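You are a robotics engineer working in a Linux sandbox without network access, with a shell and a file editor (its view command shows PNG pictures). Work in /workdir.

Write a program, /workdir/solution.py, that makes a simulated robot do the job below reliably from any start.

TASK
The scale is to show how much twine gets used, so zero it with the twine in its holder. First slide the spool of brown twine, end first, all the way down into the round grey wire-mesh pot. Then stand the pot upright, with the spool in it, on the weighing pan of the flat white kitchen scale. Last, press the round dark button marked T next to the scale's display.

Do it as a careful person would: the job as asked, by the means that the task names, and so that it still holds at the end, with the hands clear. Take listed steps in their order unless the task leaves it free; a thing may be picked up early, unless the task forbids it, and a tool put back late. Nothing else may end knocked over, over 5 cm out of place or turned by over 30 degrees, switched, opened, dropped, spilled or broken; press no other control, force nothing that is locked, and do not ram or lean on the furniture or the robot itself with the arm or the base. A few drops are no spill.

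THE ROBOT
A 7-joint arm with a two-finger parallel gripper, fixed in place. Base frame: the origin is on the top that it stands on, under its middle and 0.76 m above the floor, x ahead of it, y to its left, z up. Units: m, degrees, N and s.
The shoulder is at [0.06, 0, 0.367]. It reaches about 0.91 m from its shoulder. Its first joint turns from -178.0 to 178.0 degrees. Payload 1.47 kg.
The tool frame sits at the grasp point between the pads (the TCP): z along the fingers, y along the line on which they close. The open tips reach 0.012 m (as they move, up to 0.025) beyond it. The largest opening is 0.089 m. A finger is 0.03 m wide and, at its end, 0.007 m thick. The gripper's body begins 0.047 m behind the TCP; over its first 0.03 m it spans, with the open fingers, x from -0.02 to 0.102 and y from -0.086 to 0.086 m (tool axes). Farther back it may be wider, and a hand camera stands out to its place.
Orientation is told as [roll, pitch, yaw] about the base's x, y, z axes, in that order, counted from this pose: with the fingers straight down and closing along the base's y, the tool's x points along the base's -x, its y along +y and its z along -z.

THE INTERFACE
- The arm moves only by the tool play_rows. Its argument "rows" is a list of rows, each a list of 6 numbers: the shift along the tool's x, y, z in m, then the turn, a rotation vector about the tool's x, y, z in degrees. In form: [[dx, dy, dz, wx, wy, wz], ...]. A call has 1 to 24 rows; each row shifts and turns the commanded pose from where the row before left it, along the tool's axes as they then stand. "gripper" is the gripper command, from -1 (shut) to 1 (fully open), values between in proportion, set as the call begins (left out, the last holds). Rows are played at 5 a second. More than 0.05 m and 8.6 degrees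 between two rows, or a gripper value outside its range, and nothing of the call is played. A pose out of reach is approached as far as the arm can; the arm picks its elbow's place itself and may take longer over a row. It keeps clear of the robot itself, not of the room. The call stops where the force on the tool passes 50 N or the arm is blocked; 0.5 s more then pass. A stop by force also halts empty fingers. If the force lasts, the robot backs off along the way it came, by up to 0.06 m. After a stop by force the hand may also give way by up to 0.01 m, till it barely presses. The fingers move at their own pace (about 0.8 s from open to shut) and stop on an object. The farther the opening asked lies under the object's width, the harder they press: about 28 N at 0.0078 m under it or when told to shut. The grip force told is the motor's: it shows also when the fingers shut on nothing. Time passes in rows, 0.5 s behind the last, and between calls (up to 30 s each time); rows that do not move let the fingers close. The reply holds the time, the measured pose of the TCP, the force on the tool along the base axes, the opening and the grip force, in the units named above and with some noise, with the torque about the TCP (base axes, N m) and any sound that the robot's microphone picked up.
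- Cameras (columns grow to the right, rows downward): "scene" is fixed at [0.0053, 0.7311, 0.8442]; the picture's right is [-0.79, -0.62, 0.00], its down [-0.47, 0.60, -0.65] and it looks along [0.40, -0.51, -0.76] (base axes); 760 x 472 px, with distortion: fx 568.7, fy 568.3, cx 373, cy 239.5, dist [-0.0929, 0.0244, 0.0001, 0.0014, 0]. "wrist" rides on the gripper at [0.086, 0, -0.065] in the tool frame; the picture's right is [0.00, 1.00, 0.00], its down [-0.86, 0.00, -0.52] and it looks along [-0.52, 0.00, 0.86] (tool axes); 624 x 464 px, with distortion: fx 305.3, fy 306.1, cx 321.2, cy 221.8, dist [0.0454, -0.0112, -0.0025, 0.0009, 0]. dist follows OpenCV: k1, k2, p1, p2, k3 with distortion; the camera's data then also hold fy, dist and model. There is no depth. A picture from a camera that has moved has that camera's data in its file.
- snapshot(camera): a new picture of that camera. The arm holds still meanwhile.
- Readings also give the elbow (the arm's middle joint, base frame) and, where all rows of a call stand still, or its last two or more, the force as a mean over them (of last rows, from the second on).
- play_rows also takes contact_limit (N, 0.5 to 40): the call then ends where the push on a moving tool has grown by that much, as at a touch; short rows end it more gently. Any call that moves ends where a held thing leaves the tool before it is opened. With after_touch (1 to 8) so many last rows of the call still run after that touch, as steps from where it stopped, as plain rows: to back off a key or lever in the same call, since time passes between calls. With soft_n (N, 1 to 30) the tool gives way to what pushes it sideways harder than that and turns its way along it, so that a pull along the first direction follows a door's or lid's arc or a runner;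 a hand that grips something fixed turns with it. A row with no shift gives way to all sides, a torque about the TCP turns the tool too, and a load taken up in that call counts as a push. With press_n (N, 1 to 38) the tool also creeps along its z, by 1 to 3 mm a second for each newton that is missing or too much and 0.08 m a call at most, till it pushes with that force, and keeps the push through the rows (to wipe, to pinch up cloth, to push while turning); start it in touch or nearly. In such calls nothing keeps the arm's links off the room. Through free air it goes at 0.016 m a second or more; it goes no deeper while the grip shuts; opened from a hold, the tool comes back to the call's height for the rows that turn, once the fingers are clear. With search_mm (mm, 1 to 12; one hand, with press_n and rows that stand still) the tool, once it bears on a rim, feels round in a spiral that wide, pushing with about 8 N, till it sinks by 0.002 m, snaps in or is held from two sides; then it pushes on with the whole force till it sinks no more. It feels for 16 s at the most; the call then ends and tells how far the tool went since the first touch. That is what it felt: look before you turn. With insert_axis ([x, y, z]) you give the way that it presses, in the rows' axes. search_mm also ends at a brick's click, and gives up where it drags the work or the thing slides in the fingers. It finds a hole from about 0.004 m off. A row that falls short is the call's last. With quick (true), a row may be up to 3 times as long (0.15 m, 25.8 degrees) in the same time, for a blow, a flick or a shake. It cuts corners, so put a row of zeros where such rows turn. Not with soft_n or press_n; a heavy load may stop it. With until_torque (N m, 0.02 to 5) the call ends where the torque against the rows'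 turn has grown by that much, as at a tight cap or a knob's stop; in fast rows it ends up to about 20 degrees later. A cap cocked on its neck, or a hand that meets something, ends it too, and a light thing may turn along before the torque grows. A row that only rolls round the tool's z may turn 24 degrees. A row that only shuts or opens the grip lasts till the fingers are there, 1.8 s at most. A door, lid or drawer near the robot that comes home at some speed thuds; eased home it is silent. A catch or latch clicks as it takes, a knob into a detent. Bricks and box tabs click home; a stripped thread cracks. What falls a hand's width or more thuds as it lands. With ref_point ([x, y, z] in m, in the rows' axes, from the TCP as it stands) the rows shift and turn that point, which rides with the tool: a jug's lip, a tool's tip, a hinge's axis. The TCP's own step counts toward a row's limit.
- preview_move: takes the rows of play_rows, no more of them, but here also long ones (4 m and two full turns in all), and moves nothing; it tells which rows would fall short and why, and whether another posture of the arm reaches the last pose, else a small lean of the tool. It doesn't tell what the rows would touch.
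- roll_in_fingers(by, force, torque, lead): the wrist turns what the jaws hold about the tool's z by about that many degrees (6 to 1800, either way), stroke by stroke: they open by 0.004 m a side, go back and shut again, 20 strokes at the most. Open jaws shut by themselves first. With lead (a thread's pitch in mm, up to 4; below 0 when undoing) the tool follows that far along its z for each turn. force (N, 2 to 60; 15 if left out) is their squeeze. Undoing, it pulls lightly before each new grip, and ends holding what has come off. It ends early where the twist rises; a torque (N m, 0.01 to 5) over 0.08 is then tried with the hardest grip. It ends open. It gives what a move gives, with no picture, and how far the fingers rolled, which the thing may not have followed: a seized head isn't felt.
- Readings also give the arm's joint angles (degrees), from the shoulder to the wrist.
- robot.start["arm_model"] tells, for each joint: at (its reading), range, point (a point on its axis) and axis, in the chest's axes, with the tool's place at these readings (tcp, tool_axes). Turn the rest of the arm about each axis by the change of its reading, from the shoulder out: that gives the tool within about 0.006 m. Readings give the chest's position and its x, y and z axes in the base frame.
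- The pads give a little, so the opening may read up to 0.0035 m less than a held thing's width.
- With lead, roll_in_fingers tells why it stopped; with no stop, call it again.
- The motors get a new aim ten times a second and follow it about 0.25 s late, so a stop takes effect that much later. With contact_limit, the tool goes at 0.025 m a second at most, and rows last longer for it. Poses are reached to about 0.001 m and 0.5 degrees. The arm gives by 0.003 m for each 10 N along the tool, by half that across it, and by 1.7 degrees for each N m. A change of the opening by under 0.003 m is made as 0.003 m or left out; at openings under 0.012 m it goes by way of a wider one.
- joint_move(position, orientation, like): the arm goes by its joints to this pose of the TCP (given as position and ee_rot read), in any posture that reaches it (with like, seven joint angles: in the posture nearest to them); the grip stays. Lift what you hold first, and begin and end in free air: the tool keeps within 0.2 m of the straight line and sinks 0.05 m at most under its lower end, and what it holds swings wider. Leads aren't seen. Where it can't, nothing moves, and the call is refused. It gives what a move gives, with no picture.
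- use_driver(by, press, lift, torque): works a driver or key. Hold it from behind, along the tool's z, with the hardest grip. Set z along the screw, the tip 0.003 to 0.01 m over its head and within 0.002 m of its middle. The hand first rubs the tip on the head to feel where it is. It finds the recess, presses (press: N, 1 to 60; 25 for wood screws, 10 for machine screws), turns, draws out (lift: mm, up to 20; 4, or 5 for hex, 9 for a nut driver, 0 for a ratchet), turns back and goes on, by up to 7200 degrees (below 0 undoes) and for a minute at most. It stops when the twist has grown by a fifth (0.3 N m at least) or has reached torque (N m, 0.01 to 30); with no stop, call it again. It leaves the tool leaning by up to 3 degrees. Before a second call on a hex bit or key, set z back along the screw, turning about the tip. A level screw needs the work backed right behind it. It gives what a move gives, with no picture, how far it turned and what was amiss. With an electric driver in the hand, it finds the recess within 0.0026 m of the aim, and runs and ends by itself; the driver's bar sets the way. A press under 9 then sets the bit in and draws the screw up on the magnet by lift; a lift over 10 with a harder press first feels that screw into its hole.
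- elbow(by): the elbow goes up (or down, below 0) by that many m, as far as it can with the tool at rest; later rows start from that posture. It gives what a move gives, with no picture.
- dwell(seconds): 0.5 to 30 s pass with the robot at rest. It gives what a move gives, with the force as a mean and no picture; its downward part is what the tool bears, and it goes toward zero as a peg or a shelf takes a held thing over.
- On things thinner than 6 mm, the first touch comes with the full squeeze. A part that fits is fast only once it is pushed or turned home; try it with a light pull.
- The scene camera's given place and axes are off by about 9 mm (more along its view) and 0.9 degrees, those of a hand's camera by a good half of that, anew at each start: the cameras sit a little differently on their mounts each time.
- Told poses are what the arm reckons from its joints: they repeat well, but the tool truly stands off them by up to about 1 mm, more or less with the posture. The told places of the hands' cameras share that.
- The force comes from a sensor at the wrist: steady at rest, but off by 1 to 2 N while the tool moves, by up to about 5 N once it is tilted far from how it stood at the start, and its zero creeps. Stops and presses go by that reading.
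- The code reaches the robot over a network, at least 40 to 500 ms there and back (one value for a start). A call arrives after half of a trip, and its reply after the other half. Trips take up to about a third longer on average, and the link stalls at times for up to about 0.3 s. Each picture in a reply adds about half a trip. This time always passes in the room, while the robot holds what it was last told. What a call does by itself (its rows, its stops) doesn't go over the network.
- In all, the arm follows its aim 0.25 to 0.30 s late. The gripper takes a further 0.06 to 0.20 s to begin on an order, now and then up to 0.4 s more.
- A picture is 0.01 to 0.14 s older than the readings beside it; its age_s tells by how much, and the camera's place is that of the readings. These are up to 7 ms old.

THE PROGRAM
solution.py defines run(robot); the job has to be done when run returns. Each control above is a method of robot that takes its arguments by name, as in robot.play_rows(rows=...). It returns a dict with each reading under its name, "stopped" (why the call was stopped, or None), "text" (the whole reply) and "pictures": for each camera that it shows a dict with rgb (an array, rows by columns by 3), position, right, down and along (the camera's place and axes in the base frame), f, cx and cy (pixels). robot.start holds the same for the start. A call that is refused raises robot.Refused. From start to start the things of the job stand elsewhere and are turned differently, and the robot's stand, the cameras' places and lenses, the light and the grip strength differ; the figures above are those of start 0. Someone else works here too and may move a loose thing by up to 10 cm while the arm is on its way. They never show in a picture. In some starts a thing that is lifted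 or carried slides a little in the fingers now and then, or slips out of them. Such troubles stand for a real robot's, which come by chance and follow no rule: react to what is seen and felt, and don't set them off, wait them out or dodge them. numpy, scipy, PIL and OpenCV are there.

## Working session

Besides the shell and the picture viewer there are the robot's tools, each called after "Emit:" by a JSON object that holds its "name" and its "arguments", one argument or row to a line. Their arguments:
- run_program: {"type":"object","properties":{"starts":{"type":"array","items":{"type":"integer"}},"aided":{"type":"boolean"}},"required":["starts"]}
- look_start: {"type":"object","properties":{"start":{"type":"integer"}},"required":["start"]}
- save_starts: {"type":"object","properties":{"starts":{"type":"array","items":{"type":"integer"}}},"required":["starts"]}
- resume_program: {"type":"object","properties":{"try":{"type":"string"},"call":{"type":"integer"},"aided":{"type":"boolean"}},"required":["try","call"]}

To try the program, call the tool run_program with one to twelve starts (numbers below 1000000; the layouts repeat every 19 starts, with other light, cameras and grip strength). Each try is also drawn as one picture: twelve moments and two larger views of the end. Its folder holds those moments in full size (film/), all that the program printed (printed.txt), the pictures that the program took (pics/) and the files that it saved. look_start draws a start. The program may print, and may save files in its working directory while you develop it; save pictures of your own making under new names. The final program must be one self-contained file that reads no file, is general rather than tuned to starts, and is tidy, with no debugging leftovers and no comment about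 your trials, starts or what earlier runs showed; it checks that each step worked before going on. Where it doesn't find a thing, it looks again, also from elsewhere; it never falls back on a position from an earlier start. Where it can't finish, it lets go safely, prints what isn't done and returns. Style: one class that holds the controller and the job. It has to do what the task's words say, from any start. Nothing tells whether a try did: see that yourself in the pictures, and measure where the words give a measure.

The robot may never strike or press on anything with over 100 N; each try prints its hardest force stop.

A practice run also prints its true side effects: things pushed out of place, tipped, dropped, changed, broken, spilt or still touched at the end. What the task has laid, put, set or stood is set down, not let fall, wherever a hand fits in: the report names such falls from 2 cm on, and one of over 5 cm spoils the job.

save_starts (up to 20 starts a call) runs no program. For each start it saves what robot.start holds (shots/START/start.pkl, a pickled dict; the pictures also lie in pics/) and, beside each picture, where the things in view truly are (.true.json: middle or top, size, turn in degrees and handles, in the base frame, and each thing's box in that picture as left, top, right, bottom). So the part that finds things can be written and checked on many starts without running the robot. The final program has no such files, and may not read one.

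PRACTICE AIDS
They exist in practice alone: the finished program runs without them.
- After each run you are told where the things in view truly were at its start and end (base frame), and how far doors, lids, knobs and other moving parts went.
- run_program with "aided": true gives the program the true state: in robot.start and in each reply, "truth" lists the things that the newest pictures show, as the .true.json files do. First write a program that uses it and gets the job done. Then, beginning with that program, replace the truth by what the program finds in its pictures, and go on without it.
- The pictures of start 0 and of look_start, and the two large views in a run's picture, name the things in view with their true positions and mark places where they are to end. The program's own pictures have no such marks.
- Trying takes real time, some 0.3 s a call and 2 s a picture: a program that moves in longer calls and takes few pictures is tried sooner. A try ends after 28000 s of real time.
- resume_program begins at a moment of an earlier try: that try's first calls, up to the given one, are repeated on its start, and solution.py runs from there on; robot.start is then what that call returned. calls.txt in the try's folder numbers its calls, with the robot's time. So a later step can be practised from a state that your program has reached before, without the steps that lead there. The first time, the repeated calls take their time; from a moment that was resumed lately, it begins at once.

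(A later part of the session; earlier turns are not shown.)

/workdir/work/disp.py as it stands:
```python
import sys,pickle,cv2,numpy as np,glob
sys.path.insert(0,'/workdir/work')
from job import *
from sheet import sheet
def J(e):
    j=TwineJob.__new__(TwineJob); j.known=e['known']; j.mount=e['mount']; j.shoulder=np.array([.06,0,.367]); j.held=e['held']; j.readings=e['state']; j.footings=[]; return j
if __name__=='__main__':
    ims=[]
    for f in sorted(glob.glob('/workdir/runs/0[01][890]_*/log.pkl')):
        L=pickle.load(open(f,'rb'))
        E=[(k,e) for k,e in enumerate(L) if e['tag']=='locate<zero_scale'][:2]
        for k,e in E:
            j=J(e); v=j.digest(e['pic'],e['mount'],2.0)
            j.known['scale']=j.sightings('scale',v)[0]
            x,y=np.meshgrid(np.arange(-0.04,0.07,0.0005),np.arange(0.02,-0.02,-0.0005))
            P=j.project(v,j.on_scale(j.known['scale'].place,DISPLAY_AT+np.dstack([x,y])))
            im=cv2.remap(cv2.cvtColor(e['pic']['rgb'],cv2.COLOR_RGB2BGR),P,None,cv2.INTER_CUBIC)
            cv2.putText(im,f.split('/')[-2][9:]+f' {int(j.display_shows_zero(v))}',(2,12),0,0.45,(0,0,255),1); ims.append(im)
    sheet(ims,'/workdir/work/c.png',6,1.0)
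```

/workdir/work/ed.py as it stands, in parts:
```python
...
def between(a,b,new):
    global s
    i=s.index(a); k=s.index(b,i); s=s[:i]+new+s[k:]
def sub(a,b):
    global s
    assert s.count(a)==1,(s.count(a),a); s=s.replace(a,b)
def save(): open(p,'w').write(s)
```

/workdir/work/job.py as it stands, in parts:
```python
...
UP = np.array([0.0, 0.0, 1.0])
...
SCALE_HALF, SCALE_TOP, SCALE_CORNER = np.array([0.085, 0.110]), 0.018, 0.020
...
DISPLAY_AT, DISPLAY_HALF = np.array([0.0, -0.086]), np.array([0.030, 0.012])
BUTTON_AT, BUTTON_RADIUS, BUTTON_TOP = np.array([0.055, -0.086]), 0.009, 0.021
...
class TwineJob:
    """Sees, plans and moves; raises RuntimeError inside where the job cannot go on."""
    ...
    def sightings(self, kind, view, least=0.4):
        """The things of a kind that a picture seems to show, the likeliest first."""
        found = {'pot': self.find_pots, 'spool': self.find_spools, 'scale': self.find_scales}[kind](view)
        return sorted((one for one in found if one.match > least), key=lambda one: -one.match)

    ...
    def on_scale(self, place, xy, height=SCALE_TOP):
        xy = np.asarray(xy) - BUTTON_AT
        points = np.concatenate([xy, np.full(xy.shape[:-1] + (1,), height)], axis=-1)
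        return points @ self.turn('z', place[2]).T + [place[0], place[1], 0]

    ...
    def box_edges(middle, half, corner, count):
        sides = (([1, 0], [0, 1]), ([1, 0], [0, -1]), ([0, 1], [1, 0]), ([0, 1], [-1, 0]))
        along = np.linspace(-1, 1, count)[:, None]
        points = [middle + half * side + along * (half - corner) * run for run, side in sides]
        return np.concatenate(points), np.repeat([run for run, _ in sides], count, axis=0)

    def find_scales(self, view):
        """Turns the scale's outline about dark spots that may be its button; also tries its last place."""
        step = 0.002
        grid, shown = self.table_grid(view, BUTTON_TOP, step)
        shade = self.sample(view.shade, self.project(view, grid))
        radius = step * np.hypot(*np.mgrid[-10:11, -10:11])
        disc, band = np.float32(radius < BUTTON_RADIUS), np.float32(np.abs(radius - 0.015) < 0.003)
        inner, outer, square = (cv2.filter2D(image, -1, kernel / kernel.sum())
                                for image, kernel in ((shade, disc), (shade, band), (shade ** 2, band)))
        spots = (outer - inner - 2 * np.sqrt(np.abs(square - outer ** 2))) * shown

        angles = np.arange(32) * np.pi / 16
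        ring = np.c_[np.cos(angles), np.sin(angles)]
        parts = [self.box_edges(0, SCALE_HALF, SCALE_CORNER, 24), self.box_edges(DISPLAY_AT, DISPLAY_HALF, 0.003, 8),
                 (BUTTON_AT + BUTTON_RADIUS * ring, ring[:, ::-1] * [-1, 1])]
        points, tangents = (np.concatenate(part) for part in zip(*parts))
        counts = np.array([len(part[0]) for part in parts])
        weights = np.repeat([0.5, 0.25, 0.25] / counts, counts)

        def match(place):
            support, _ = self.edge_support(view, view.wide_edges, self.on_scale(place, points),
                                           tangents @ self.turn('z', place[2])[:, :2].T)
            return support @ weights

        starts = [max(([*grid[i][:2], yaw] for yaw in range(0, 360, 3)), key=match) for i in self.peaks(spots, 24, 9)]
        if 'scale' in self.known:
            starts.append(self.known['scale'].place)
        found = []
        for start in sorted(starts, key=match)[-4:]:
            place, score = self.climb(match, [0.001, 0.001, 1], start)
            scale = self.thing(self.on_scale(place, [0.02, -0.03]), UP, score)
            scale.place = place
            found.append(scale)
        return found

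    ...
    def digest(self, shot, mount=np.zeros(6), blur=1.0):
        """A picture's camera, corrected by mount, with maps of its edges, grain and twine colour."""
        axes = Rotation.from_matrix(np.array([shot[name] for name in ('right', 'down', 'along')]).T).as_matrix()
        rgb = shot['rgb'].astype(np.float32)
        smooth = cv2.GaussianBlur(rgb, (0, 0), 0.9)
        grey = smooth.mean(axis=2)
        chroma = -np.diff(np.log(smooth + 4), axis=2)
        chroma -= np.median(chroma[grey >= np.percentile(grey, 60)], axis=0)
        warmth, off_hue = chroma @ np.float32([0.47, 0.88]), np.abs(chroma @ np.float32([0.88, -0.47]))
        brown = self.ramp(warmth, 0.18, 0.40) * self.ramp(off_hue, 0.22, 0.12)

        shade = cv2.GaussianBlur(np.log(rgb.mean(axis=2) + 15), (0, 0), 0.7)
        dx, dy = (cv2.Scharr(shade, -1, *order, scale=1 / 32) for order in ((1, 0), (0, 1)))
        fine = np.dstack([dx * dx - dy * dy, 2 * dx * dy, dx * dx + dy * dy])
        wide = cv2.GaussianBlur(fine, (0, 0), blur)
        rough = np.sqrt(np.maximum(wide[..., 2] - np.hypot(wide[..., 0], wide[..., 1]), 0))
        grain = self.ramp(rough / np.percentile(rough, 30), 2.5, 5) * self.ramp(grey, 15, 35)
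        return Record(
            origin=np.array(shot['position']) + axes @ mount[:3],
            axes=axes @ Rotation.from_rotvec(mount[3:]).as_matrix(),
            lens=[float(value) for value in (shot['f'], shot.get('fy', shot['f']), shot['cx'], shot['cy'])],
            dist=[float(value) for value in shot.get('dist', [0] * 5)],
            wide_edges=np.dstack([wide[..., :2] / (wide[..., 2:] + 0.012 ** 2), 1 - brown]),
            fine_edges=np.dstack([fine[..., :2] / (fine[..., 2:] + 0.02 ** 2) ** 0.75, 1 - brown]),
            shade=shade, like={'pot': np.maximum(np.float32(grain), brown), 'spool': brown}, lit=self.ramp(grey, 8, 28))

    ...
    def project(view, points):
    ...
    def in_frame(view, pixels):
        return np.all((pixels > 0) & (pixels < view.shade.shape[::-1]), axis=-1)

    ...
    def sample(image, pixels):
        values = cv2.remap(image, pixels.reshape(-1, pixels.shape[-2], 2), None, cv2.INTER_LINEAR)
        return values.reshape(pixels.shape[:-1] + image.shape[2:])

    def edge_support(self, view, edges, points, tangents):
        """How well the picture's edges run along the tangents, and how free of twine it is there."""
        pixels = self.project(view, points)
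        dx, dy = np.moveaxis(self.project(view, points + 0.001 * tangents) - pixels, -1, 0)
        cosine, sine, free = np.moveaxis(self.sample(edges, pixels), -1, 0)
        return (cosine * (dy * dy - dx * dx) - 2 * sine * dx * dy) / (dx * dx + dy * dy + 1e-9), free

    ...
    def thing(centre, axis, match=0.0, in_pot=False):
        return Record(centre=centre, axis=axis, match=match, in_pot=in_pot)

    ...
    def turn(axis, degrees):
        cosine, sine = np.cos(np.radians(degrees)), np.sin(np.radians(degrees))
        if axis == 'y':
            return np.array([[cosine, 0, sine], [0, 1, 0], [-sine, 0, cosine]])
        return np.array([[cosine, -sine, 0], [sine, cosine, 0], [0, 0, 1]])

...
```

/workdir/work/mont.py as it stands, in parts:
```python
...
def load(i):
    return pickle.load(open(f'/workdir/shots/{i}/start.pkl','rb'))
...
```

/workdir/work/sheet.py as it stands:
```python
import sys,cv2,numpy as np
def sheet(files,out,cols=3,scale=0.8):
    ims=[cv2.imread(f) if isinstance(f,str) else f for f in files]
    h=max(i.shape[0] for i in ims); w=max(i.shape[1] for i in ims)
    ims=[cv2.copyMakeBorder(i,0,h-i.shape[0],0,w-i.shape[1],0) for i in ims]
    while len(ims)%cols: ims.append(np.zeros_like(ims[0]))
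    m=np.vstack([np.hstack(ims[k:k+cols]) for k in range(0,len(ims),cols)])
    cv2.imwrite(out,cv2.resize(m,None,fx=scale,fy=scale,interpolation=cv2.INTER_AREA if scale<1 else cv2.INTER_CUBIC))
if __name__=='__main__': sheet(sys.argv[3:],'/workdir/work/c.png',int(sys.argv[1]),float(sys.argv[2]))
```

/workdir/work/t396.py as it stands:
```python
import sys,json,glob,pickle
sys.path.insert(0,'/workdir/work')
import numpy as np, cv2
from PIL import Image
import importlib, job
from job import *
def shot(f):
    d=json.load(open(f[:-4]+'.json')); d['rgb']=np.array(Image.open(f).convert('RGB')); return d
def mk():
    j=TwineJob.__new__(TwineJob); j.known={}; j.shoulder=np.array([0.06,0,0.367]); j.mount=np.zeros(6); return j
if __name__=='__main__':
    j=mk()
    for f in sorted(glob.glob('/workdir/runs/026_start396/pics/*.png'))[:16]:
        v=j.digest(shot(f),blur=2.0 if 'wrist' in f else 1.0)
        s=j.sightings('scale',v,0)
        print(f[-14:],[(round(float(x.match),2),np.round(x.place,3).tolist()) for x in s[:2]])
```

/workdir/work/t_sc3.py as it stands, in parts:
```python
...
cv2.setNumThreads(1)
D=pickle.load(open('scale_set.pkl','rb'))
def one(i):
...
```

```bash
cd /workdir/work; cat > t_sc4.py <<'E'
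from disp import *
from multiprocessing import Pool
import t396
cv2.setNumThreads(1)
D=pickle.load(open('scale_set.pkl','rb'))
angles = np.arange(32) * np.pi / 16
ring = np.c_[np.cos(angles), np.sin(angles)]
B=TwineJob.box_edges
parts = [B(0, SCALE_HALF, SCALE_CORNER, 24), B(DISPLAY_AT, DISPLAY_HALF, 0.003, 8),(BUTTON_AT + BUTTON_RADIUS * ring, ring[:, ::-1] * [-1, 1]), B(0,SCALE_HALF-0.008,0.012,24)]
def maps(rgb):
    out={}
    rgb=rgb.astype(np.float32)
    for name,img,pre in (('g.7',np.log(rgb.mean(2,keepdims=True)+15),0.7),('g1.2',np.log(rgb.mean(2,keepdims=True)+15),1.2),('c1.2',np.log(rgb+15),1.2)):
        s=cv2.GaussianBlur(img,(0,0),pre).reshape(img.shape)
        dx,dy=(cv2.Scharr(s,-1,*o,scale=1/32).reshape(img.shape) for o in((1,0),(0,1)))
        fine=np.dstack([(dx*dx-dy*dy).mean(2),(2*dx*dy).mean(2),(dx*dx+dy*dy).mean(2)])
        w=cv2.GaussianBlur(fine,(0,0),2.0)
        for fl in (0.012,0.005,0.002):
            out[name,fl]=np.dstack([w[...,:2]/(w[...,2:]+fl**2),w[...,2:]/(w[...,2:]+0.02**2)])
    return out
def one(i):
    d=D[i]; j=t396.mk(); v=j.digest(d['pic'],d['mount'],2.0)
    s=j.sightings('scale',v,-1); M=maps(d['pic']['rgb']); R=[]
    def ok(p): return np.linalg.norm(p[:2]-d['place'][:2])<0.012 and abs((p[2]-d['place'][2]+180)%360-180)<4
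    for x in s:
        F={}
        for key,m in M.items():
            r=[j.edge_support(v,m,j.on_scale(x.place,p),t@j.turn('z',x.place[2])[:,:2].T) for p,t in parts]
            F[key]=[float(a[0].mean()) for a in r]+[float(r[3][1].mean())]
        px=j.project(v,j.on_scale(x.place,parts[3][0])); inf=j.in_frame(v,px)
        sh=j.sample(v.shade,px)
        near=np.linalg.norm(x.place[:2]-d['place'][:2])<0.08 and abs((x.place[2]-d['place'][2]+180)%360-180)<6
        R.append(dict(i=i,run=d['run'],k=d['k'],tag=d['tag'],true=ok(x.place),near=near,match=float(x.match),F=F,inframe=inf.mean(),bright=float(np.median(sh)-np.percentile(v.shade,90)),place=x.place))
    return R
if __name__=='__main__':
    pickle.dump(sum(Pool(2).map(one,range(len(D))),[]),open('scale_feat.pkl','wb'))
E
time python3 t_sc4.py; cat > t_sc5.py <<'E'
import pickle,numpy as np
R=pickle.load(open('scale_feat.pkl','rb'))
T={}
for r in R:
    if r['true'] and r['tag'] in('first','locate<zero_scale','move_pot_to_pan<work'): T.setdefault(r['i'],r)
T=list(T.values()); F=[r for r in R if not r['true'] and not r['near']]; N=[r for r in R if not r['true'] and r['near']]
print(len(T),len(F),len(N))
q=lambda a,ps:np.round(np.percentile(a,ps),2)
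for key in T[0]['F']:
    print(key)
    for n,name in enumerate(('outline','display','button','inner','clutter')):
        print('   ',name,'true',q([r['F'][key][n] for r in T],[0,5,25,50,95,100]),'false',q([r['F'][key][n] for r in F],[0,5,50,90,99,100]))
print('bright',q([r['bright'] for r in T],[0,5,25,50,95,100]),q([r['bright'] for r in F],[0,5,50,90,99,100]))
E
python3 t_sc5.py
```

```text
117 591 58
('g.7', 0.012)
    outline true [0.35 0.41 0.56 0.67 0.82 0.87] false [0.01 0.12 0.24 0.36 0.47 0.7 ]
    display true [-0.    0.04  0.25  0.51  0.85  0.91] false [-0.09 -0.    0.17  0.37  0.58  0.72]
    button true [0.65 0.82 0.87 0.89 0.95 0.96] false [-0.02  0.21  0.41  0.62  0.82  0.84]
    inner true [-0.03  0.01  0.07  0.12  0.22  0.42] false [-0.07  0.04  0.15  0.28  0.41  0.51]
    clutter true [0.1  0.13 0.18 0.28 0.41 0.45] false [0.07 0.21 0.46 0.71 0.84 0.92]
('g.7', 0.005)
    outline true [0.43 0.54 0.69 0.79 0.88 0.91] false [-0.02  0.12  0.27  0.4   0.52  0.71]
    display true [-0.01  0.1   0.3   0.62  0.91  0.94] false [-0.15 -0.    0.2   0.4   0.6   0.72]
    button true [0.65 0.84 0.88 0.89 0.95 0.96] false [-0.02  0.23  0.41  0.71  0.84  0.85]
    inner true [-0.03  0.04  0.12  0.19  0.32  0.57] false [-0.06  0.04  0.18  0.32  0.45  0.57]
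    clutter true [0.1  0.13 0.18 0.28 0.41 0.45] false [0.07 0.21 0.46 0.71 0.84 0.92]
('g.7', 0.002)
    outline true [0.44 0.57 0.73 0.82 0.91 0.92] false [-0.04  0.11  0.28  0.42  0.55  0.71]
    display true [-0.02  0.15  0.3   0.64  0.92  0.94] false [-0.18 -0.    0.2   0.4   0.6   0.73]
    button true [0.65 0.84 0.88 0.89 0.95 0.96] false [-0.02  0.23  0.41  0.71  0.85  0.87]
    inner true [-0.02  0.06  0.16  0.24  0.39  0.69] false [-0.05  0.04  0.19  0.33  0.46  0.59]
    clutter true [0.1  0.13 0.18 0.28 0.41 0.45] false [0.07 0.21 0.46 0.71 0.84 0.92]
('g1.2', 0.012)
    outline true [0.3  0.35 0.52 0.62 0.78 0.85] false [0.02 0.11 0.25 0.36 0.47 0.69]
    display true [-0.    0.03  0.22  0.48  0.83  0.89] false [-0.1  -0.    0.17  0.38  0.57  0.72]
    button true [0.68 0.81 0.87 0.88 0.95 0.96] false [-0.04  0.22  0.42  0.64  0.83  0.85]
    inner true [-0.03  0.01  0.08  0.12  0.22  0.41] false [-0.04  0.03  0.16  0.29  0.41  0.52]
    clutter true [0.08 0.11 0.16 0.26 0.39 0.41] false [0.06 0.19 0.44 0.67 0.8  0.9 ]
('g1.2', 0.005)
    outline true [0.41 0.51 0.68 0.75 0.86 0.9 ] false [-0.02  0.12  0.28  0.4   0.52  0.7 ]
    display true [-0.    0.09  0.26  0.6   0.9   0.93] false [-0.15  0.    0.2   0.41  0.59  0.72]
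    button true [0.68 0.83 0.87 0.89 0.96 0.96] false [-0.04  0.23  0.42  0.72  0.85  0.86]
    inner true [-0.03  0.04  0.13  0.2   0.33  0.57] false [-0.04  0.04  0.19  0.33  0.46  0.58]
    clutter true [0.08 0.11 0.16 0.26 0.39 0.41] false [0.06 0.19 0.44 0.67 0.8  0.9 ]
('g1.2', 0.002)
    outline true [0.43 0.57 0.72 0.8  0.89 0.91] false [-0.04  0.11  0.28  0.43  0.56  0.71]
    display true [-0.01  0.15  0.27  0.65  0.92  0.94] false [-0.22 -0.01  0.21  0.42  0.6   0.73]
    button true [0.68 0.83 0.88 0.89 0.96 0.96] false [-0.04  0.23  0.42  0.73  0.86  0.88]
    inner true [-0.02  0.08  0.19  0.26  0.42  0.74] false [-0.07  0.04  0.21  0.35  0.48  0.6 ]
    clutter true [0.08 0.11 0.16 0.26 0.39 0.41] false [0.06 0.19 0.44 0.67 0.8  0.9 ]
('c1.2', 0.012)
    outline true [0.3  0.36 0.53 0.63 0.78 0.85] false [0.02 0.11 0.25 0.35 0.48 0.69]
    display true [-0.    0.03  0.22  0.49  0.83  0.89] false [-0.1  -0.    0.17  0.37  0.57  0.72]
    button true [0.68 0.81 0.87 0.88 0.95 0.96] false [-0.06  0.22  0.42  0.64  0.83  0.85]
    inner true [-0.03  0.01  0.08  0.12  0.22  0.42] false [-0.04  0.04  0.16  0.29  0.42  0.52]
    clutter true [0.09 0.11 0.17 0.26 0.39 0.42] false [0.06 0.19 0.44 0.67 0.81 0.91]
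('c1.2', 0.005)
    outline true [0.42 0.52 0.68 0.76 0.87 0.9 ] false [-0.02  0.12  0.28  0.4   0.52  0.71]
    display true [-0.    0.1   0.28  0.61  0.9   0.93] false [-0.15  0.    0.2   0.4   0.59  0.72]
    button true [0.68 0.83 0.87 0.89 0.96 0.96] false [-0.05  0.23  0.43  0.72  0.85  0.86]
    inner true [-0.02  0.04  0.13  0.2   0.33  0.58] false [-0.04  0.05  0.2   0.33  0.46  0.58]
    clutter true [0.09 0.11 0.17 0.26 0.39 0.42] false [0.06 0.19 0.44 0.67 0.81 0.91]
('c1.2', 0.002)
    outline true [0.43 0.57 0.72 0.81 0.9  0.91] false [-0.04  0.11  0.29  0.43  0.55  0.71]
    display true [-0.01  0.16  0.3   0.65  0.92  0.94] false [-0.21 -0.    0.21  0.42  0.6   0.73]
    button true [0.68 0.83 0.88 0.89 0.96 0.96] false [-0.08  0.23  0.43  0.72  0.86  0.88]
    inner true [-0.02  0.07  0.19  0.26  0.42  0.73] false [-0.07  0.04  0.21  0.35  0.48  0.6 ]
    clutter true [0.09 0.11 0.17 0.26 0.39 0.42] false [0.06 0.19 0.44 0.67 0.81 0.91]
bright [-0.23 -0.19 -0.12 -0.07 -0.01  0.02] [-5.6  -5.38 -0.52 -0.08 -0.02  0.21]
real	1m20.154s
user	2m22.332s
sys	0m6.800s
```

```bash
cd /workdir/work; cat >> t_sc5.py <<'E'
print()
def ev(name,f):
    t=np.array([f(r) for r in T]); fa=np.array([f(r) for r in F]); n=np.array([f(r) for r in N])
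    print(name,'true',np.round(np.sort(t)[:10],2),'med',round(np.median(t),2),'| false',np.round(np.sort(fa)[::-1][:7],2),'| near',np.round(np.sort(n)[::-1][:3],2))
for key in (('g.7',0.012),('g.7',0.005),('g.7',0.002)):
  for w in ((.5,.25,.25),(.6,.15,.25),(.55,.15,.3)):
    for c,b in ((0,0),(0.3,0),(0,0.5),(0.3,0.5)):
        ev(f'{key[1]} {w} {c} {b}',lambda r:np.dot(w,r['F'][key][:3])-c*max(r['F'][key][4]-0.3,0)-b*max(-r['bright']-0.3,0))
key=('g.7',0.005)
for r in sorted(F,key=lambda r:-np.dot((.6,.15,.25),r['F'][key][:3]))[:12]: print(r['run'],r['k'],r['tag'],np.round(r['F'][key],2),round(r['bright'],2),round(r['inframe'],2),np.round(r['place'],2))
E
python3 t_sc5.py | tail -49
```

```text
0.012 (0.5, 0.25, 0.25) 0 0 true [0.37 0.41 0.41 0.42 0.45 0.48 0.5  0.51 0.52 0.53] med 0.67 | false [0.47 0.46 0.45 0.45 0.43 0.43 0.43] | near [0.52 0.49 0.49]
0.012 (0.5, 0.25, 0.25) 0.3 0 true [0.37 0.41 0.41 0.42 0.45 0.48 0.48 0.49 0.5  0.51] med 0.66 | false [0.42 0.4  0.39 0.38 0.38 0.38 0.37] | near [0.47 0.46 0.44]
0.012 (0.5, 0.25, 0.25) 0 0.5 true [0.37 0.41 0.41 0.42 0.45 0.48 0.5  0.51 0.52 0.53] med 0.67 | false [0.47 0.45 0.45 0.43 0.4  0.4  0.39] | near [0.46 0.44 0.42]
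0.012 (0.5, 0.25, 0.25) 0.3 0.5 true [0.37 0.41 0.41 0.42 0.45 0.48 0.48 0.49 0.5  0.51] med 0.66 | false [0.39 0.39 0.37 0.36 0.36 0.36 0.35] | near [0.41 0.41 0.4 ]
0.012 (0.6, 0.15, 0.25) 0 0 true [0.4  0.44 0.45 0.45 0.5  0.51 0.51 0.52 0.52 0.53] med 0.68 | false [0.51 0.49 0.49 0.45 0.44 0.44 0.44] | near [0.53 0.51 0.51]
0.012 (0.6, 0.15, 0.25) 0.3 0 true [0.4  0.44 0.45 0.45 0.48 0.49 0.49 0.5  0.5  0.52] med 0.68 | false [0.43 0.42 0.41 0.4  0.4  0.4  0.39] | near [0.49 0.48 0.47]
0.012 (0.6, 0.15, 0.25) 0 0.5 true [0.4  0.44 0.45 0.45 0.5  0.51 0.51 0.52 0.52 0.53] med 0.68 | false [0.51 0.49 0.48 0.44 0.43 0.41 0.4 ] | near [0.49 0.47 0.43]
0.012 (0.6, 0.15, 0.25) 0.3 0.5 true [0.4  0.44 0.45 0.45 0.48 0.49 0.49 0.5  0.5  0.52] med 0.68 | false [0.43 0.41 0.39 0.39 0.38 0.38 0.38] | near [0.44 0.44 0.43]
0.012 (0.55, 0.15, 0.3) 0 0 true [0.42 0.46 0.47 0.47 0.51 0.53 0.54 0.54 0.55 0.56] med 0.69 | false [0.5  0.5  0.47 0.46 0.46 0.45 0.45] | near [0.54 0.52 0.52]
0.012 (0.55, 0.15, 0.3) 0.3 0 true [0.42 0.46 0.47 0.47 0.5  0.51 0.51 0.52 0.53 0.54] med 0.69 | false [0.45 0.43 0.43 0.42 0.42 0.41 0.41] | near [0.49 0.49 0.48]
0.012 (0.55, 0.15, 0.3) 0 0.5 true [0.42 0.46 0.47 0.47 0.51 0.53 0.54 0.54 0.55 0.56] med 0.69 | false [0.5  0.5  0.47 0.46 0.44 0.41 0.41] | near [0.5  0.47 0.45]
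0.012 (0.55, 0.15, 0.3) 0.3 0.5 true [0.42 0.46 0.47 0.47 0.5  0.51 0.51 0.52 0.53 0.54] med 0.69 | false [0.44 0.42 0.4  0.4  0.4  0.39 0.39] | near [0.45 0.44 0.43]
0.005 (0.5, 0.25, 0.25) 0 0 true [0.46 0.52 0.53 0.54 0.56 0.56 0.58 0.59 0.61 0.61] med 0.74 | false [0.49 0.49 0.48 0.48 0.48 0.48 0.47] | near [0.54 0.53 0.52]
0.005 (0.5, 0.25, 0.25) 0.3 0 true [0.46 0.52 0.53 0.54 0.56 0.56 0.57 0.57 0.58 0.59] med 0.73 | false [0.49 0.48 0.48 0.46 0.45 0.45 0.44] | near [0.53 0.51 0.48]
0.005 (0.5, 0.25, 0.25) 0 0.5 true [0.46 0.52 0.53 0.54 0.56 0.56 0.58 0.59 0.61 0.61] med 0.74 | false [0.48 0.48 0.48 0.47 0.46 0.46 0.45] | near [0.48 0.48 0.47]
0.005 (0.5, 0.25, 0.25) 0.3 0.5 true [0.46 0.52 0.53 0.54 0.56 0.56 0.57 0.57 0.58 0.59] med 0.73 | false [0.47 0.46 0.45 0.43 0.43 0.43 0.43] | near [0.47 0.45 0.43]
0.005 (0.6, 0.15, 0.25) 0 0 true [0.52 0.56 0.57 0.58 0.59 0.61 0.61 0.62 0.62 0.62] med 0.76 | false [0.53 0.53 0.52 0.51 0.5  0.5  0.5 ] | near [0.57 0.56 0.56]
0.005 (0.6, 0.15, 0.25) 0.3 0 true [0.52 0.56 0.57 0.57 0.58 0.58 0.58 0.59 0.6  0.62] med 0.76 | false [0.51 0.5  0.49 0.49 0.47 0.46 0.46] | near [0.56 0.55 0.52]
0.005 (0.6, 0.15, 0.25) 0 0.5 true [0.52 0.56 0.57 0.58 0.59 0.61 0.61 0.62 0.62 0.62] med 0.76 | false [0.53 0.52 0.52 0.51 0.5  0.47 0.46] | near [0.51 0.51 0.5 ]
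0.005 (0.6, 0.15, 0.25) 0.3 0.5 true [0.52 0.56 0.57 0.57 0.58 0.58 0.58 0.59 0.6  0.62] med 0.76 | false [0.51 0.46 0.46 0.46 0.45 0.45 0.45] | near [0.5  0.48 0.46]
0.005 (0.55, 0.15, 0.3) 0 0 true [0.53 0.58 0.58 0.59 0.59 0.62 0.63 0.63 0.63 0.64] med 0.77 | false [0.54 0.53 0.53 0.51 0.51 0.51 0.5 ] | near [0.57 0.57 0.56]
0.005 (0.55, 0.15, 0.3) 0.3 0 true [0.53 0.58 0.58 0.59 0.59 0.6  0.6  0.6  0.62 0.62] med 0.77 | false [0.53 0.51 0.5  0.5  0.48 0.48 0.48] | near [0.56 0.56 0.53]
0.005 (0.55, 0.15, 0.3) 0 0.5 true [0.53 0.58 0.58 0.59 0.59 0.62 0.63 0.63 0.63 0.64] med 0.77 | false [0.53 0.53 0.52 0.51 0.48 0.48 0.48] | near [0.52 0.51 0.5 ]
0.005 (0.55, 0.15, 0.3) 0.3 0.5 true [0.53 0.58 0.58 0.59 0.59 0.6  0.6  0.6  0.62 0.62] med 0.77 | false [0.52 0.48 0.48 0.47 0.47 0.46 0.46] | near [0.5  0.48 0.47]
0.002 (0.5, 0.25, 0.25) 0 0 true [0.5  0.57 0.57 0.59 0.59 0.6  0.61 0.63 0.63 0.63] med 0.76 | false [0.53 0.52 0.52 0.51 0.5  0.5  0.5 ] | near [0.56 0.55 0.54]
0.002 (0.5, 0.25, 0.25) 0.3 0 true [0.5  0.57 0.57 0.59 0.59 0.59 0.6  0.6  0.61 0.61] med 0.75 | false [0.53 0.52 0.52 0.5  0.48 0.48 0.47] | near [0.56 0.54 0.51]
0.002 (0.5, 0.25, 0.25) 0 0.5 true [0.5  0.57 0.57 0.59 0.59 0.6  0.61 0.63 0.63 0.63] med 0.76 | false [0.51 0.51 0.5  0.49 0.49 0.48 0.47] | near [0.5  0.49 0.49]
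0.002 (0.5, 0.25, 0.25) 0.3 0.5 true [0.5  0.57 0.57 0.59 0.59 0.59 0.6  0.6  0.61 0.61] med 0.75 | false [0.51 0.49 0.48 0.47 0.46 0.46 0.45] | near [0.49 0.46 0.46]
0.002 (0.6, 0.15, 0.25) 0 0 true [0.56 0.57 0.62 0.64 0.64 0.64 0.64 0.64 0.64 0.65] med 0.79 | false [0.55 0.54 0.54 0.54 0.53 0.53 0.53] | near [0.59 0.58 0.58]
0.002 (0.6, 0.15, 0.25) 0.3 0 true [0.56 0.57 0.6  0.6  0.61 0.61 0.62 0.64 0.64 0.64] med 0.78 | false [0.55 0.54 0.53 0.53 0.5  0.5  0.5 ] | near [0.58 0.58 0.54]
0.002 (0.6, 0.15, 0.25) 0 0.5 true [0.56 0.57 0.62 0.64 0.64 0.64 0.64 0.64 0.64 0.65] med 0.79 | false [0.55 0.54 0.54 0.53 0.5  0.5  0.5 ] | near [0.52 0.52 0.52]
0.002 (0.6, 0.15, 0.25) 0.3 0.5 true [0.56 0.57 0.6  0.6  0.61 0.61 0.62 0.64 0.64 0.64] med 0.78 | false [0.55 0.5  0.5  0.49 0.49 0.49 0.48] | near [0.52 0.49 0.49]
0.002 (0.55, 0.15, 0.3) 0 0 true [0.57 0.59 0.63 0.64 0.64 0.65 0.66 0.66 0.66 0.66] med 0.79 | false [0.56 0.56 0.56 0.55 0.54 0.54 0.54] | near [0.6  0.58 0.58]
0.002 (0.55, 0.15, 0.3) 0.3 0 true [0.57 0.59 0.62 0.62 0.63 0.63 0.63 0.64 0.64 0.65] med 0.79 | false [0.56 0.56 0.54 0.53 0.52 0.51 0.51] | near [0.58 0.58 0.55]
0.002 (0.55, 0.15, 0.3) 0 0.5 true [0.57 0.59 0.63 0.64 0.64 0.65 0.66 0.66 0.66 0.66] med 0.79 | false [0.56 0.56 0.55 0.52 0.51 0.51 0.51] | near [0.53 0.53 0.52]
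0.002 (0.55, 0.15, 0.3) 0.3 0.5 true [0.57 0.59 0.62 0.62 0.63 0.63 0.63 0.64 0.64 0.65] med 0.79 | false [0.56 0.52 0.51 0.51 0.5  0.5  0.49] | near [0.52 0.5  0.5 ]
026_start396 45 first [0.54 0.13 0.74 0.43 0.57] -0.31 1.0 [ -0.     0.6  189.84]
020_start56 20 locate<fill_pot [0.67 0.25 0.34 0.5  0.75] 0.07 1.0 [  0.37   0.45 141.7 ]
020_start15 32 move_pot_to_pan<work [0.48 0.12 0.84 0.24 0.48] -0.29 1.0 [ 0.65 -0.54 45.08]
024_start200 3 first [0.5  0.15 0.76 0.24 0.24] -0.31 1.0 [ 0.79 -0.08  9.23]
020_start56 20 locate<fill_pot [0.71 0.24 0.16 0.57 0.77] 0.17 1.0 [  0.36   0.42 138.69]
022_start17 3 first [0.45 0.26 0.76 0.25 0.25] -0.4 1.0 [ 0.78 -0.13  7.81]
009_start3 15 locate<zero_scale [0.46 0.22 0.75 0.34 0.55] -0.49 1.0 [  0.39  -0.51 325.25]
024_start196 3 first [0.46 0.42 0.62 0.27 0.32] -0.35 1.0 [  0.44  -0.56 322.47]
012_start23 5 first [0.46 0.17 0.74 0.24 0.23] -0.41 1.0 [ 0.83 -0.09  7.34]
023_start18 19 locate<zero_scale [0.55 0.28 0.43 0.47 0.79] -0.64 1.0 [  0.25   0.31 211.  ]
012_start23 14 move_pot_to_pan<work [0.46 0.17 0.7  0.25 0.75] -1.51 1.0 [ 0.85 -0.09  8.93]
016_start7 5 first [0.47 0.21 0.65 0.27 0.31] -0.34 1.0 [ 7.6000e-01 -9.0000e-02  3.5217e+02]
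```

```bash
cd /workdir/work; cat >> t_sc5.py <<'E'
print('----')
key=('g.7',0.002)
for w in ((.6,.15,.25,0),(.6,.15,.25,-.2),(.6,.1,.3,0),(.65,.1,.25,0)):
  for c,b,b0 in ((0,1,0.2),(0,1,0.25),(0.3,1,0.2),(0,0.5,0.2)):
    ev(f'{w} {c} {b} {b0}',lambda r:np.dot(w,r['F'][key][:4])-c*max(r['F'][key][4]-0.3,0)-b*max(-r['bright']-b0,0))
f=lambda r:np.dot((.6,.15,.25),r['F'][key][:3])-max(-r['bright']-0.25,0)
for r in sorted(F,key=lambda r:-f(r))[:8]: print(r['run'],r['k'],r['tag'],np.round(r['F'][key],2),round(r['bright'],2),round(r['inframe'],2),np.round(r['place'],2))
for r in sorted(T,key=f)[:8]: print(r['run'],r['k'],r['tag'],np.round(r['F'][key],2),round(r['bright'],2),round(r['inframe'],2),np.round(r['place'],2))
E
python3 t_sc5.py | sed -n '/^----/,$p'
```

```text
----
(0.6, 0.15, 0.25, 0) 0 1 0.2 true [0.56 0.57 0.62 0.64 0.64 0.64 0.64 0.64 0.64 0.65] med 0.79 | false [0.53 0.5  0.49 0.48 0.47 0.47 0.46] | near [0.49 0.48 0.47]
(0.6, 0.15, 0.25, 0) 0 1 0.25 true [0.56 0.57 0.62 0.64 0.64 0.64 0.64 0.64 0.64 0.65] med 0.79 | false [0.53 0.5  0.5  0.49 0.49 0.49 0.49] | near [0.52 0.5  0.48]
(0.6, 0.15, 0.25, 0) 0.3 1 0.2 true [0.56 0.57 0.6  0.6  0.61 0.61 0.62 0.64 0.64 0.64] med 0.78 | false [0.49 0.48 0.47 0.47 0.46 0.44 0.44] | near [0.46 0.46 0.45]
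(0.6, 0.15, 0.25, 0) 0 0.5 0.2 true [0.56 0.57 0.62 0.64 0.64 0.64 0.64 0.64 0.64 0.65] med 0.79 | false [0.53 0.5  0.5  0.49 0.49 0.49 0.49] | near [0.51 0.49 0.47]
(0.6, 0.15, 0.25, -0.2) 0 1 0.2 true [0.51 0.53 0.56 0.58 0.58 0.59 0.6  0.6  0.62 0.63] med 0.74 | false [0.45 0.44 0.43 0.43 0.43 0.41 0.41] | near [0.43 0.42 0.4 ]
(0.6, 0.15, 0.25, -0.2) 0 1 0.25 true [0.51 0.53 0.56 0.58 0.58 0.59 0.6  0.6  0.62 0.63] med 0.74 | false [0.45 0.44 0.44 0.44 0.43 0.43 0.43] | near [0.44 0.43 0.43]
(0.6, 0.15, 0.25, -0.2) 0.3 1 0.2 true [0.51 0.52 0.56 0.58 0.58 0.58 0.58 0.59 0.59 0.59] med 0.73 | false [0.45 0.44 0.43 0.43 0.41 0.41 0.39] | near [0.41 0.39 0.38]
(0.6, 0.15, 0.25, -0.2) 0 0.5 0.2 true [0.51 0.53 0.56 0.58 0.58 0.59 0.6  0.6  0.62 0.63] med 0.74 | false [0.45 0.44 0.44 0.44 0.43 0.43 0.43] | near [0.43 0.43 0.42]
(0.6, 0.1, 0.3, 0) 0 1 0.2 true [0.58 0.6  0.65 0.66 0.66 0.66 0.66 0.67 0.67 0.67] med 0.81 | false [0.54 0.51 0.5  0.5  0.5  0.49 0.48] | near [0.52 0.51 0.49]
(0.6, 0.1, 0.3, 0) 0 1 0.25 true [0.58 0.6  0.65 0.66 0.66 0.66 0.66 0.67 0.67 0.67] med 0.81 | false [0.54 0.53 0.53 0.52 0.52 0.51 0.5 ] | near [0.54 0.53 0.5 ]
(0.6, 0.1, 0.3, 0) 0.3 1 0.2 true [0.58 0.6  0.62 0.63 0.63 0.63 0.65 0.65 0.66 0.67] med 0.8 | false [0.51 0.5  0.5  0.49 0.48 0.48 0.47] | near [0.5  0.48 0.47]
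(0.6, 0.1, 0.3, 0) 0 0.5 0.2 true [0.58 0.6  0.65 0.66 0.66 0.66 0.66 0.67 0.67 0.67] med 0.81 | false [0.54 0.52 0.52 0.52 0.52 0.51 0.5 ] | near [0.53 0.52 0.49]
(0.65, 0.1, 0.25, 0) 0 1 0.2 true [0.56 0.59 0.64 0.64 0.64 0.65 0.65 0.65 0.66 0.66] med 0.81 | false [0.55 0.53 0.5  0.49 0.48 0.48 0.47] | near [0.51 0.5  0.48]
(0.65, 0.1, 0.25, 0) 0 1 0.25 true [0.56 0.59 0.64 0.64 0.64 0.65 0.65 0.65 0.66 0.66] med 0.81 | false [0.55 0.53 0.51 0.51 0.51 0.5  0.5 ] | near [0.54 0.52 0.49]
(0.65, 0.1, 0.25, 0) 0.3 1 0.2 true [0.56 0.59 0.59 0.6  0.61 0.61 0.63 0.65 0.65 0.66] med 0.8 | false [0.5  0.49 0.48 0.48 0.47 0.46 0.46] | near [0.49 0.48 0.46]
(0.65, 0.1, 0.25, 0) 0 0.5 0.2 true [0.56 0.59 0.64 0.64 0.64 0.65 0.65 0.65 0.66 0.66] med 0.81 | false [0.55 0.53 0.51 0.51 0.5  0.5  0.5 ] | near [0.52 0.51 0.49]
020_start56 20 locate<fill_pot [0.68 0.25 0.35 0.53 0.75] 0.07 1.0 [  0.37   0.45 141.7 ]
020_start56 20 locate<fill_pot [0.71 0.25 0.16 0.59 0.77] 0.17 1.0 [  0.36   0.42 138.69]
012_start29 5 first [0.45 0.25 0.77 0.39 0.28] -0.23 1.0 [ 0.79 -0.08 10.92]
020_start15 32 move_pot_to_pan<work [0.48 0.19 0.87 0.24 0.48] -0.29 1.0 [ 0.65 -0.54 45.08]
024_start200 3 first [0.55 0.19 0.77 0.31 0.24] -0.31 1.0 [ 0.79 -0.08  9.23]
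012_start29 5 first [0.65 0.31 0.21 0.22 0.22] -0.06 1.0 [7.5000e-01 7.0000e-02 1.7985e+02]
024_start203 15 locate<zero_scale [0.43 0.15 0.83 0.23 0.23] -0.21 1.0 [  0.55   0.58 131.95]
026_start396 45 first [0.57 0.11 0.74 0.46 0.57] -0.31 1.0 [ -0.     0.6  189.84]
026_start396 24 first [0.62 0.02 0.76 0.26 0.15] -0.01 1.0 [9.000e-02 7.900e-01 9.051e+01]
019_start11 32 locate<zero_scale [0.44 0.65 0.85 0.24 0.32] -0.0 1.0 [  0.48  -0.6  315.54]
026_start396 19 first [0.68 0.16 0.76 0.3  0.18] -0.03 1.0 [9.000e-02 7.900e-01 9.063e+01]
012_start23 14 move_pot_to_pan<work [0.54 0.51 0.94 0.07 0.4 ] -0.18 1.0 [ 0.9  -0.09  0.57]
026_start396 22 first [0.69 0.23 0.76 0.3  0.19] -0.03 1.0 [9.00e-02 7.90e-01 9.06e+01]
017_start4 17 move_pot_to_pan<work [0.56 0.48 0.94 0.07 0.41] -0.17 1.0 [ 0.9  -0.09 -0.19]
026_start396 51 first [0.7  0.22 0.76 0.31 0.19] -0.03 1.0 [9.000e-02 7.900e-01 9.046e+01]
024_start194 12 move_pot_to_pan<work [0.52 0.63 0.94 0.09 0.44] -0.14 1.0 [ 0.9  -0.08  0.65]
```

```bash
cd /workdir/work; cat ed.py; python3 - <<'E'
from ed import *
sub('''        """Turns the scale's outline about dark spots that may be its button; also tries its last place."""''',
'''        """Turns the scale's outline about dark spots that may be its button; also tries its last place.

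        The outline may be faint; just inside it, the top has to be plain and among the brightest things in view.
        """''')
between('''        parts = [self.box_edges(0, SCALE_HALF, SCALE_CORNER, 24)''','''        def match(place):''','''        margin = self.box_edges(0, SCALE_HALF - 0.008, SCALE_CORNER - 0.008, 24)
        parts = [self.box_edges(0, SCALE_HALF, SCALE_CORNER, 24), self.box_edges(DISPLAY_AT, DISPLAY_HALF, 0.003, 8),
                 (BUTTON_AT + BUTTON_RADIUS * ring, ring[:, ::-1] * [-1, 1]), margin]
        points, tangents = (np.concatenate(part) for part in zip(*parts))
        counts = np.array([len(part[0]) for part in parts])
        weights = np.repeat([0.6, 0.15, 0.25, -0.2] / counts, counts)

''')
sub('''self.edge_support(view, view.wide_edges, self.on_scale(place, points),''','''self.edge_support(view, view.faint_edges, self.on_scale(place, points),''')
sub('''            scale = self.thing(self.on_scale(place, [0.02, -0.03]), UP, score)
''','''            top = np.median(self.sample(view.shade, self.project(view, self.on_scale(place, margin[0]))))
            score -= 0.5 * max(np.percentile(view.shade, 90) - top - 0.2, 0)
            scale = self.thing(self.on_scale(place, [0.02, -0.03]), UP, score)
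''')
sub('''            fine_edges=''','''            faint_edges=np.dstack([wide[..., :2] / (wide[..., 2:] + 0.002 ** 2), 1 - brown]),
            fine_edges=''')
save()
E
sed -n '/def find_scales/,/def display_shows/p' job.py; time python3 t_sc3.py; ls ../shots/5 ../shots/5/pics; python3 -c "
import json;print([ (t['name'],t.get('centre'),t.get('turn')) for t in json.load(open('/workdir/shots/5/pics/000_scene.true.json'))][:8] if isinstance(json.load(open('/workdir/shots/5/pics/000_scene.true.json')),list) else json.load(open('/workdir/shots/5/pics/000_scene.true.json')).keys())"
```

```text
p='/workdir/work/job.py'; s=open(p).read()
def between(a,b,new):
    global s
    i=s.index(a); k=s.index(b,i); s=s[:i]+new+s[k:]
def sub(a,b):
    global s
    assert s.count(a)==1,(s.count(a),a); s=s.replace(a,b)
def save(): open(p,'w').write(s)
    def find_scales(self, view):
        """Turns the scale's outline about dark spots that may be its button; also tries its last place.

        The outline may be faint; just inside it, the top has to be plain and among the brightest things in view.
        """
        step = 0.002
        grid, shown = self.table_grid(view, BUTTON_TOP, step)
        shade = self.sample(view.shade, self.project(view, grid))
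        radius = step * np.hypot(*np.mgrid[-10:11, -10:11])
        disc, band = np.float32(radius < BUTTON_RADIUS), np.float32(np.abs(radius - 0.015) < 0.003)
        inner, outer, square = (cv2.filter2D(image, -1, kernel / kernel.sum())
                                for image, kernel in ((shade, disc), (shade, band), (shade ** 2, band)))
        spots = (outer - inner - 2 * np.sqrt(np.abs(square - outer ** 2))) * shown

        angles = np.arange(32) * np.pi / 16
        ring = np.c_[np.cos(angles), np.sin(angles)]
        margin = self.box_edges(0, SCALE_HALF - 0.008, SCALE_CORNER - 0.008, 24)
        parts = [self.box_edges(0, SCALE_HALF, SCALE_CORNER, 24), self.box_edges(DISPLAY_AT, DISPLAY_HALF, 0.003, 8),
                 (BUTTON_AT + BUTTON_RADIUS * ring, ring[:, ::-1] * [-1, 1]), margin]
        points, tangents = (np.concatenate(part) for part in zip(*parts))
        counts = np.array([len(part[0]) for part in parts])
        weights = np.repeat([0.6, 0.15, 0.25, -0.2] / counts, counts)

        def match(place):
            support, _ = self.edge_support(view, view.faint_edges, self.on_scale(place, points),
                                           tangents @ self.turn('z', place[2])[:, :2].T)
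            return support @ weights

        starts = [max(([*grid[i][:2], yaw] for yaw in range(0, 360, 3)), key=match) for i in self.peaks(spots, 24, 9)]
        if 'scale' in self.known:
            starts.append(self.known['scale'].place)
        found = []
        for start in sorted(starts, key=match)[-4:]:
            place, score = self.climb(match, [0.001, 0.001, 1], start)
            top = np.median(self.sample(view.shade, self.project(view, self.on_scale(place, margin[0]))))
            score -= 0.5 * max(np.percentile(view.shade, 90) - top - 0.2, 0)
            scale = self.thing(self.on_scale(place, [0.02, -0.03]), UP, score)
            scale.place = place
            found.append(scale)
        return found

    def display_shows_zero(self):
first [0.54, 0.56, 0.58, 0.58, 0.59, 0.6, 0.62, 0.64, 0.66, 0.68, 0.69, 0.7, 0.7, 0.71, 0.71, 0.71, 0.72, 0.73, 0.73, 0.74, 0.75, 0.75, 0.75, 0.75, 0.76, 0.77, 0.77, 0.77, 0.77, 0.78, 0.78, 0.78, 0.78, 0.8, 0.81, 0.81, 0.81, 0.82, 0.82, 0.83, 0.83, 0.83, 0.83, 0.84, 0.85]
locate<zero_scale [0.53, 0.68, 0.69, 0.69, 0.69, 0.7, 0.7, 0.71, 0.71, 0.71, 0.71, 0.71, 0.72, 0.72, 0.72, 0.72, 0.72, 0.73, 0.73, 0.73, 0.73, 0.74, 0.74, 0.75, 0.76, 0.76, 0.77, 0.77, 0.78, 0.78, 0.79, 0.79, 0.8, 0.8, 0.81, 0.81, 0.82]
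move_pot_to_pan<work [0, 0, 0.63, 0.63, 0.63, 0.66, 0.67, 0.68, 0.68, 0.69, 0.7, 0.7, 0.7, 0.71, 0.71, 0.71, 0.72, 0.72, 0.72, 0.74, 0.75, 0.77, 0.78, 0.79, 0.79, 0.79, 0.8, 0.81, 0.82, 0.82, 0.82, 0.82, 0.83, 0.83, 0.83, 0.86, 0.88]
false [0.48, 0.47, 0.45, 0.45, 0.44, 0.44, 0.44, 0.44, 0.44, 0.43, 0.43, 0.43, 0.43, 0.42, 0.42, 0.42, 0.41, 0.41, 0.41, 0.41, 0.41, 0.41, 0.41, 0.41, 0.41, 0.4, 0.4, 0.4, 0.4, 0.39, 0.39, 0.39, 0.38, 0.38, 0.38, 0.38, 0.38, 0.38, 0.37, 0.37]
('026_start396', 45, 'first', 0.62, 0.48, [-91.0, -184.0, 90.0])
('023_start8', 19, 'locate<zero_scale', 0.7, 0.47, [113.0, 108.0, -271.0])
('020_start56', 29, 'locate<zero_scale', 0.81, 0.45, [-24.0, -25.0, -4.0])
('012_start29', 5, 'first', 0.75, 0.45, [-109.0, 159.0, 180.0])
('024_start203', 15, 'locate<zero_scale', 0.78, 0.44, [-98.0, 115.0, 87.0])
('024_start201', 3, 'first', 0.78, 0.44, [-34.0, 32.0, -6.0])
('024_start200', 3, 'first', 0.73, 0.44, [-65.0, 1.0, 8.0])
('020_start56', 20, 'locate<fill_pot', None, 0.44, [-161.0, 263.0, 97.0])
('020_start15', 32, 'move_pot_to_pan<work', 0.78, 0.44, [121.0, 114.0, -270.0])
('024_start198', 3, 'first', 0.68, 0.43, [118.0, 106.0, -273.0])
('024_start195', 3, 'first', 0.83, 0.43, [-41.0, 123.0, 89.0])
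('022_start6', 33, 'locate<zero_scale', 0.8, 0.43, [-25.0, 23.0, -2.0])
('020_start56', 7, 'first', 0.78, 0.43, [-47.0, -45.0, 3.0])
('025_start2', 3, 'first', 0.81, 0.42, [2.0, 126.0, 93.0])
('019_start11', 32, 'locate<zero_scale', 0.53, 0.28, [53.0, 276.0, -166.0])
('026_start396', 24, 'first', 0.54, 0.29, [-232.0, 48.0, 1.0])
('026_start396', 19, 'first', 0.56, 0.31, [-231.0, 48.0, 1.0])
('026_start396', 22, 'first', 0.58, 0.29, [-232.0, 49.0, 1.0])
('026_start396', 51, 'first', 0.58, 0.29, [-232.0, 49.0, 1.0])
('026_start396', 48, 'first', 0.59, 0.31, [-65.0, -281.0, 213.0])
('019_start11', 3, 'first', 0.6, 0.42, [-33.0, 32.0, -5.0])
('026_start396', 45, 'first', 0.62, 0.48, [-91.0, -184.0, 90.0])
('012_start33', 5, 'first', 0.64, 0.28, [-286.0, 42.0, 268.0])
('026_start396', 15, 'first', 0.66, 0.26, [-228.0, -111.0, 179.0])
('024_start198', 26, 'locate<zero_scale', 0.68, 0.42, [111.0, 108.0, -268.0])
('024_start198', 3, 'first', 0.68, 0.43, [118.0, 106.0, -273.0])
('025_start9', 18, 'locate<zero_scale', 0.69, 0.27, [-282.0, 46.0, 267.0])
('024_start202', 3, 'first', 0.69, 0.27, [-283.0, 42.0, 267.0])
('019_start10', 61, 'locate<zero_scale', 0.69, 0.33, [-116.0, 235.0, 183.0])
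('012_start33', 16, 'locate<zero_scale', 0.69, 0.22, [-226.0, 103.0, 171.0])
('025_start9', 3, 'first', 0.7, 0.24, [-253.0, 76.0, 187.0])
('024_start204', 3, 'first', 0.7, 0.22, [-227.0, 101.0, 172.0])
../shots/5:
pics
start.pkl

../shots/5/pics:
000_scene.json
000_scene.png
000_scene.true.json
000_wrist.json
000_wrist.png
000_wrist.true.json
dict_keys(['time_s', 'things'])
real	1m1.463s
user	1m54.255s
sys	0m3.932s
```

```bash
cd /workdir/work; cat > t_sc6.py <<'E'
from disp import *
import t396
D=pickle.load(open('scale_set.pkl','rb'))
ims=[]
for d in D:
    j=t396.mk()
    if d['tag']=='move_pot_to_pan<work' or d['run']=='019_start11' and d['tag'] in('first','locate<zero_scale'):
        v=j.digest(d['pic'],d['mount'],2.0); s=j.sightings('scale',v,-1)
        if s[0].match>0.62 and np.linalg.norm(s[0].place[:2]-d['place'][:2])<0.012: continue
        im=cv2.cvtColor(d['pic']['rgb'],cv2.COLOR_RGB2BGR).copy()
        for pl,c in((d['place'],(0,255,0)),(s[0].place,(0,0,255))):
            for p in j.project(v,j.on_scale(pl,j.box_edges(0,SCALE_HALF,.02,10)[0])): cv2.circle(im,tuple(int(a) for a in p),1,c,-1)
        cv2.putText(im,f"{d['run']} {d['k']} {s[0].match:.2f}",(5,20),0,0.6,(0,0,255),2); ims.append(im)
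sheet(ims,'c.png',2,0.9)
E
python3 t_sc6.py
```

```text
(no output)
```

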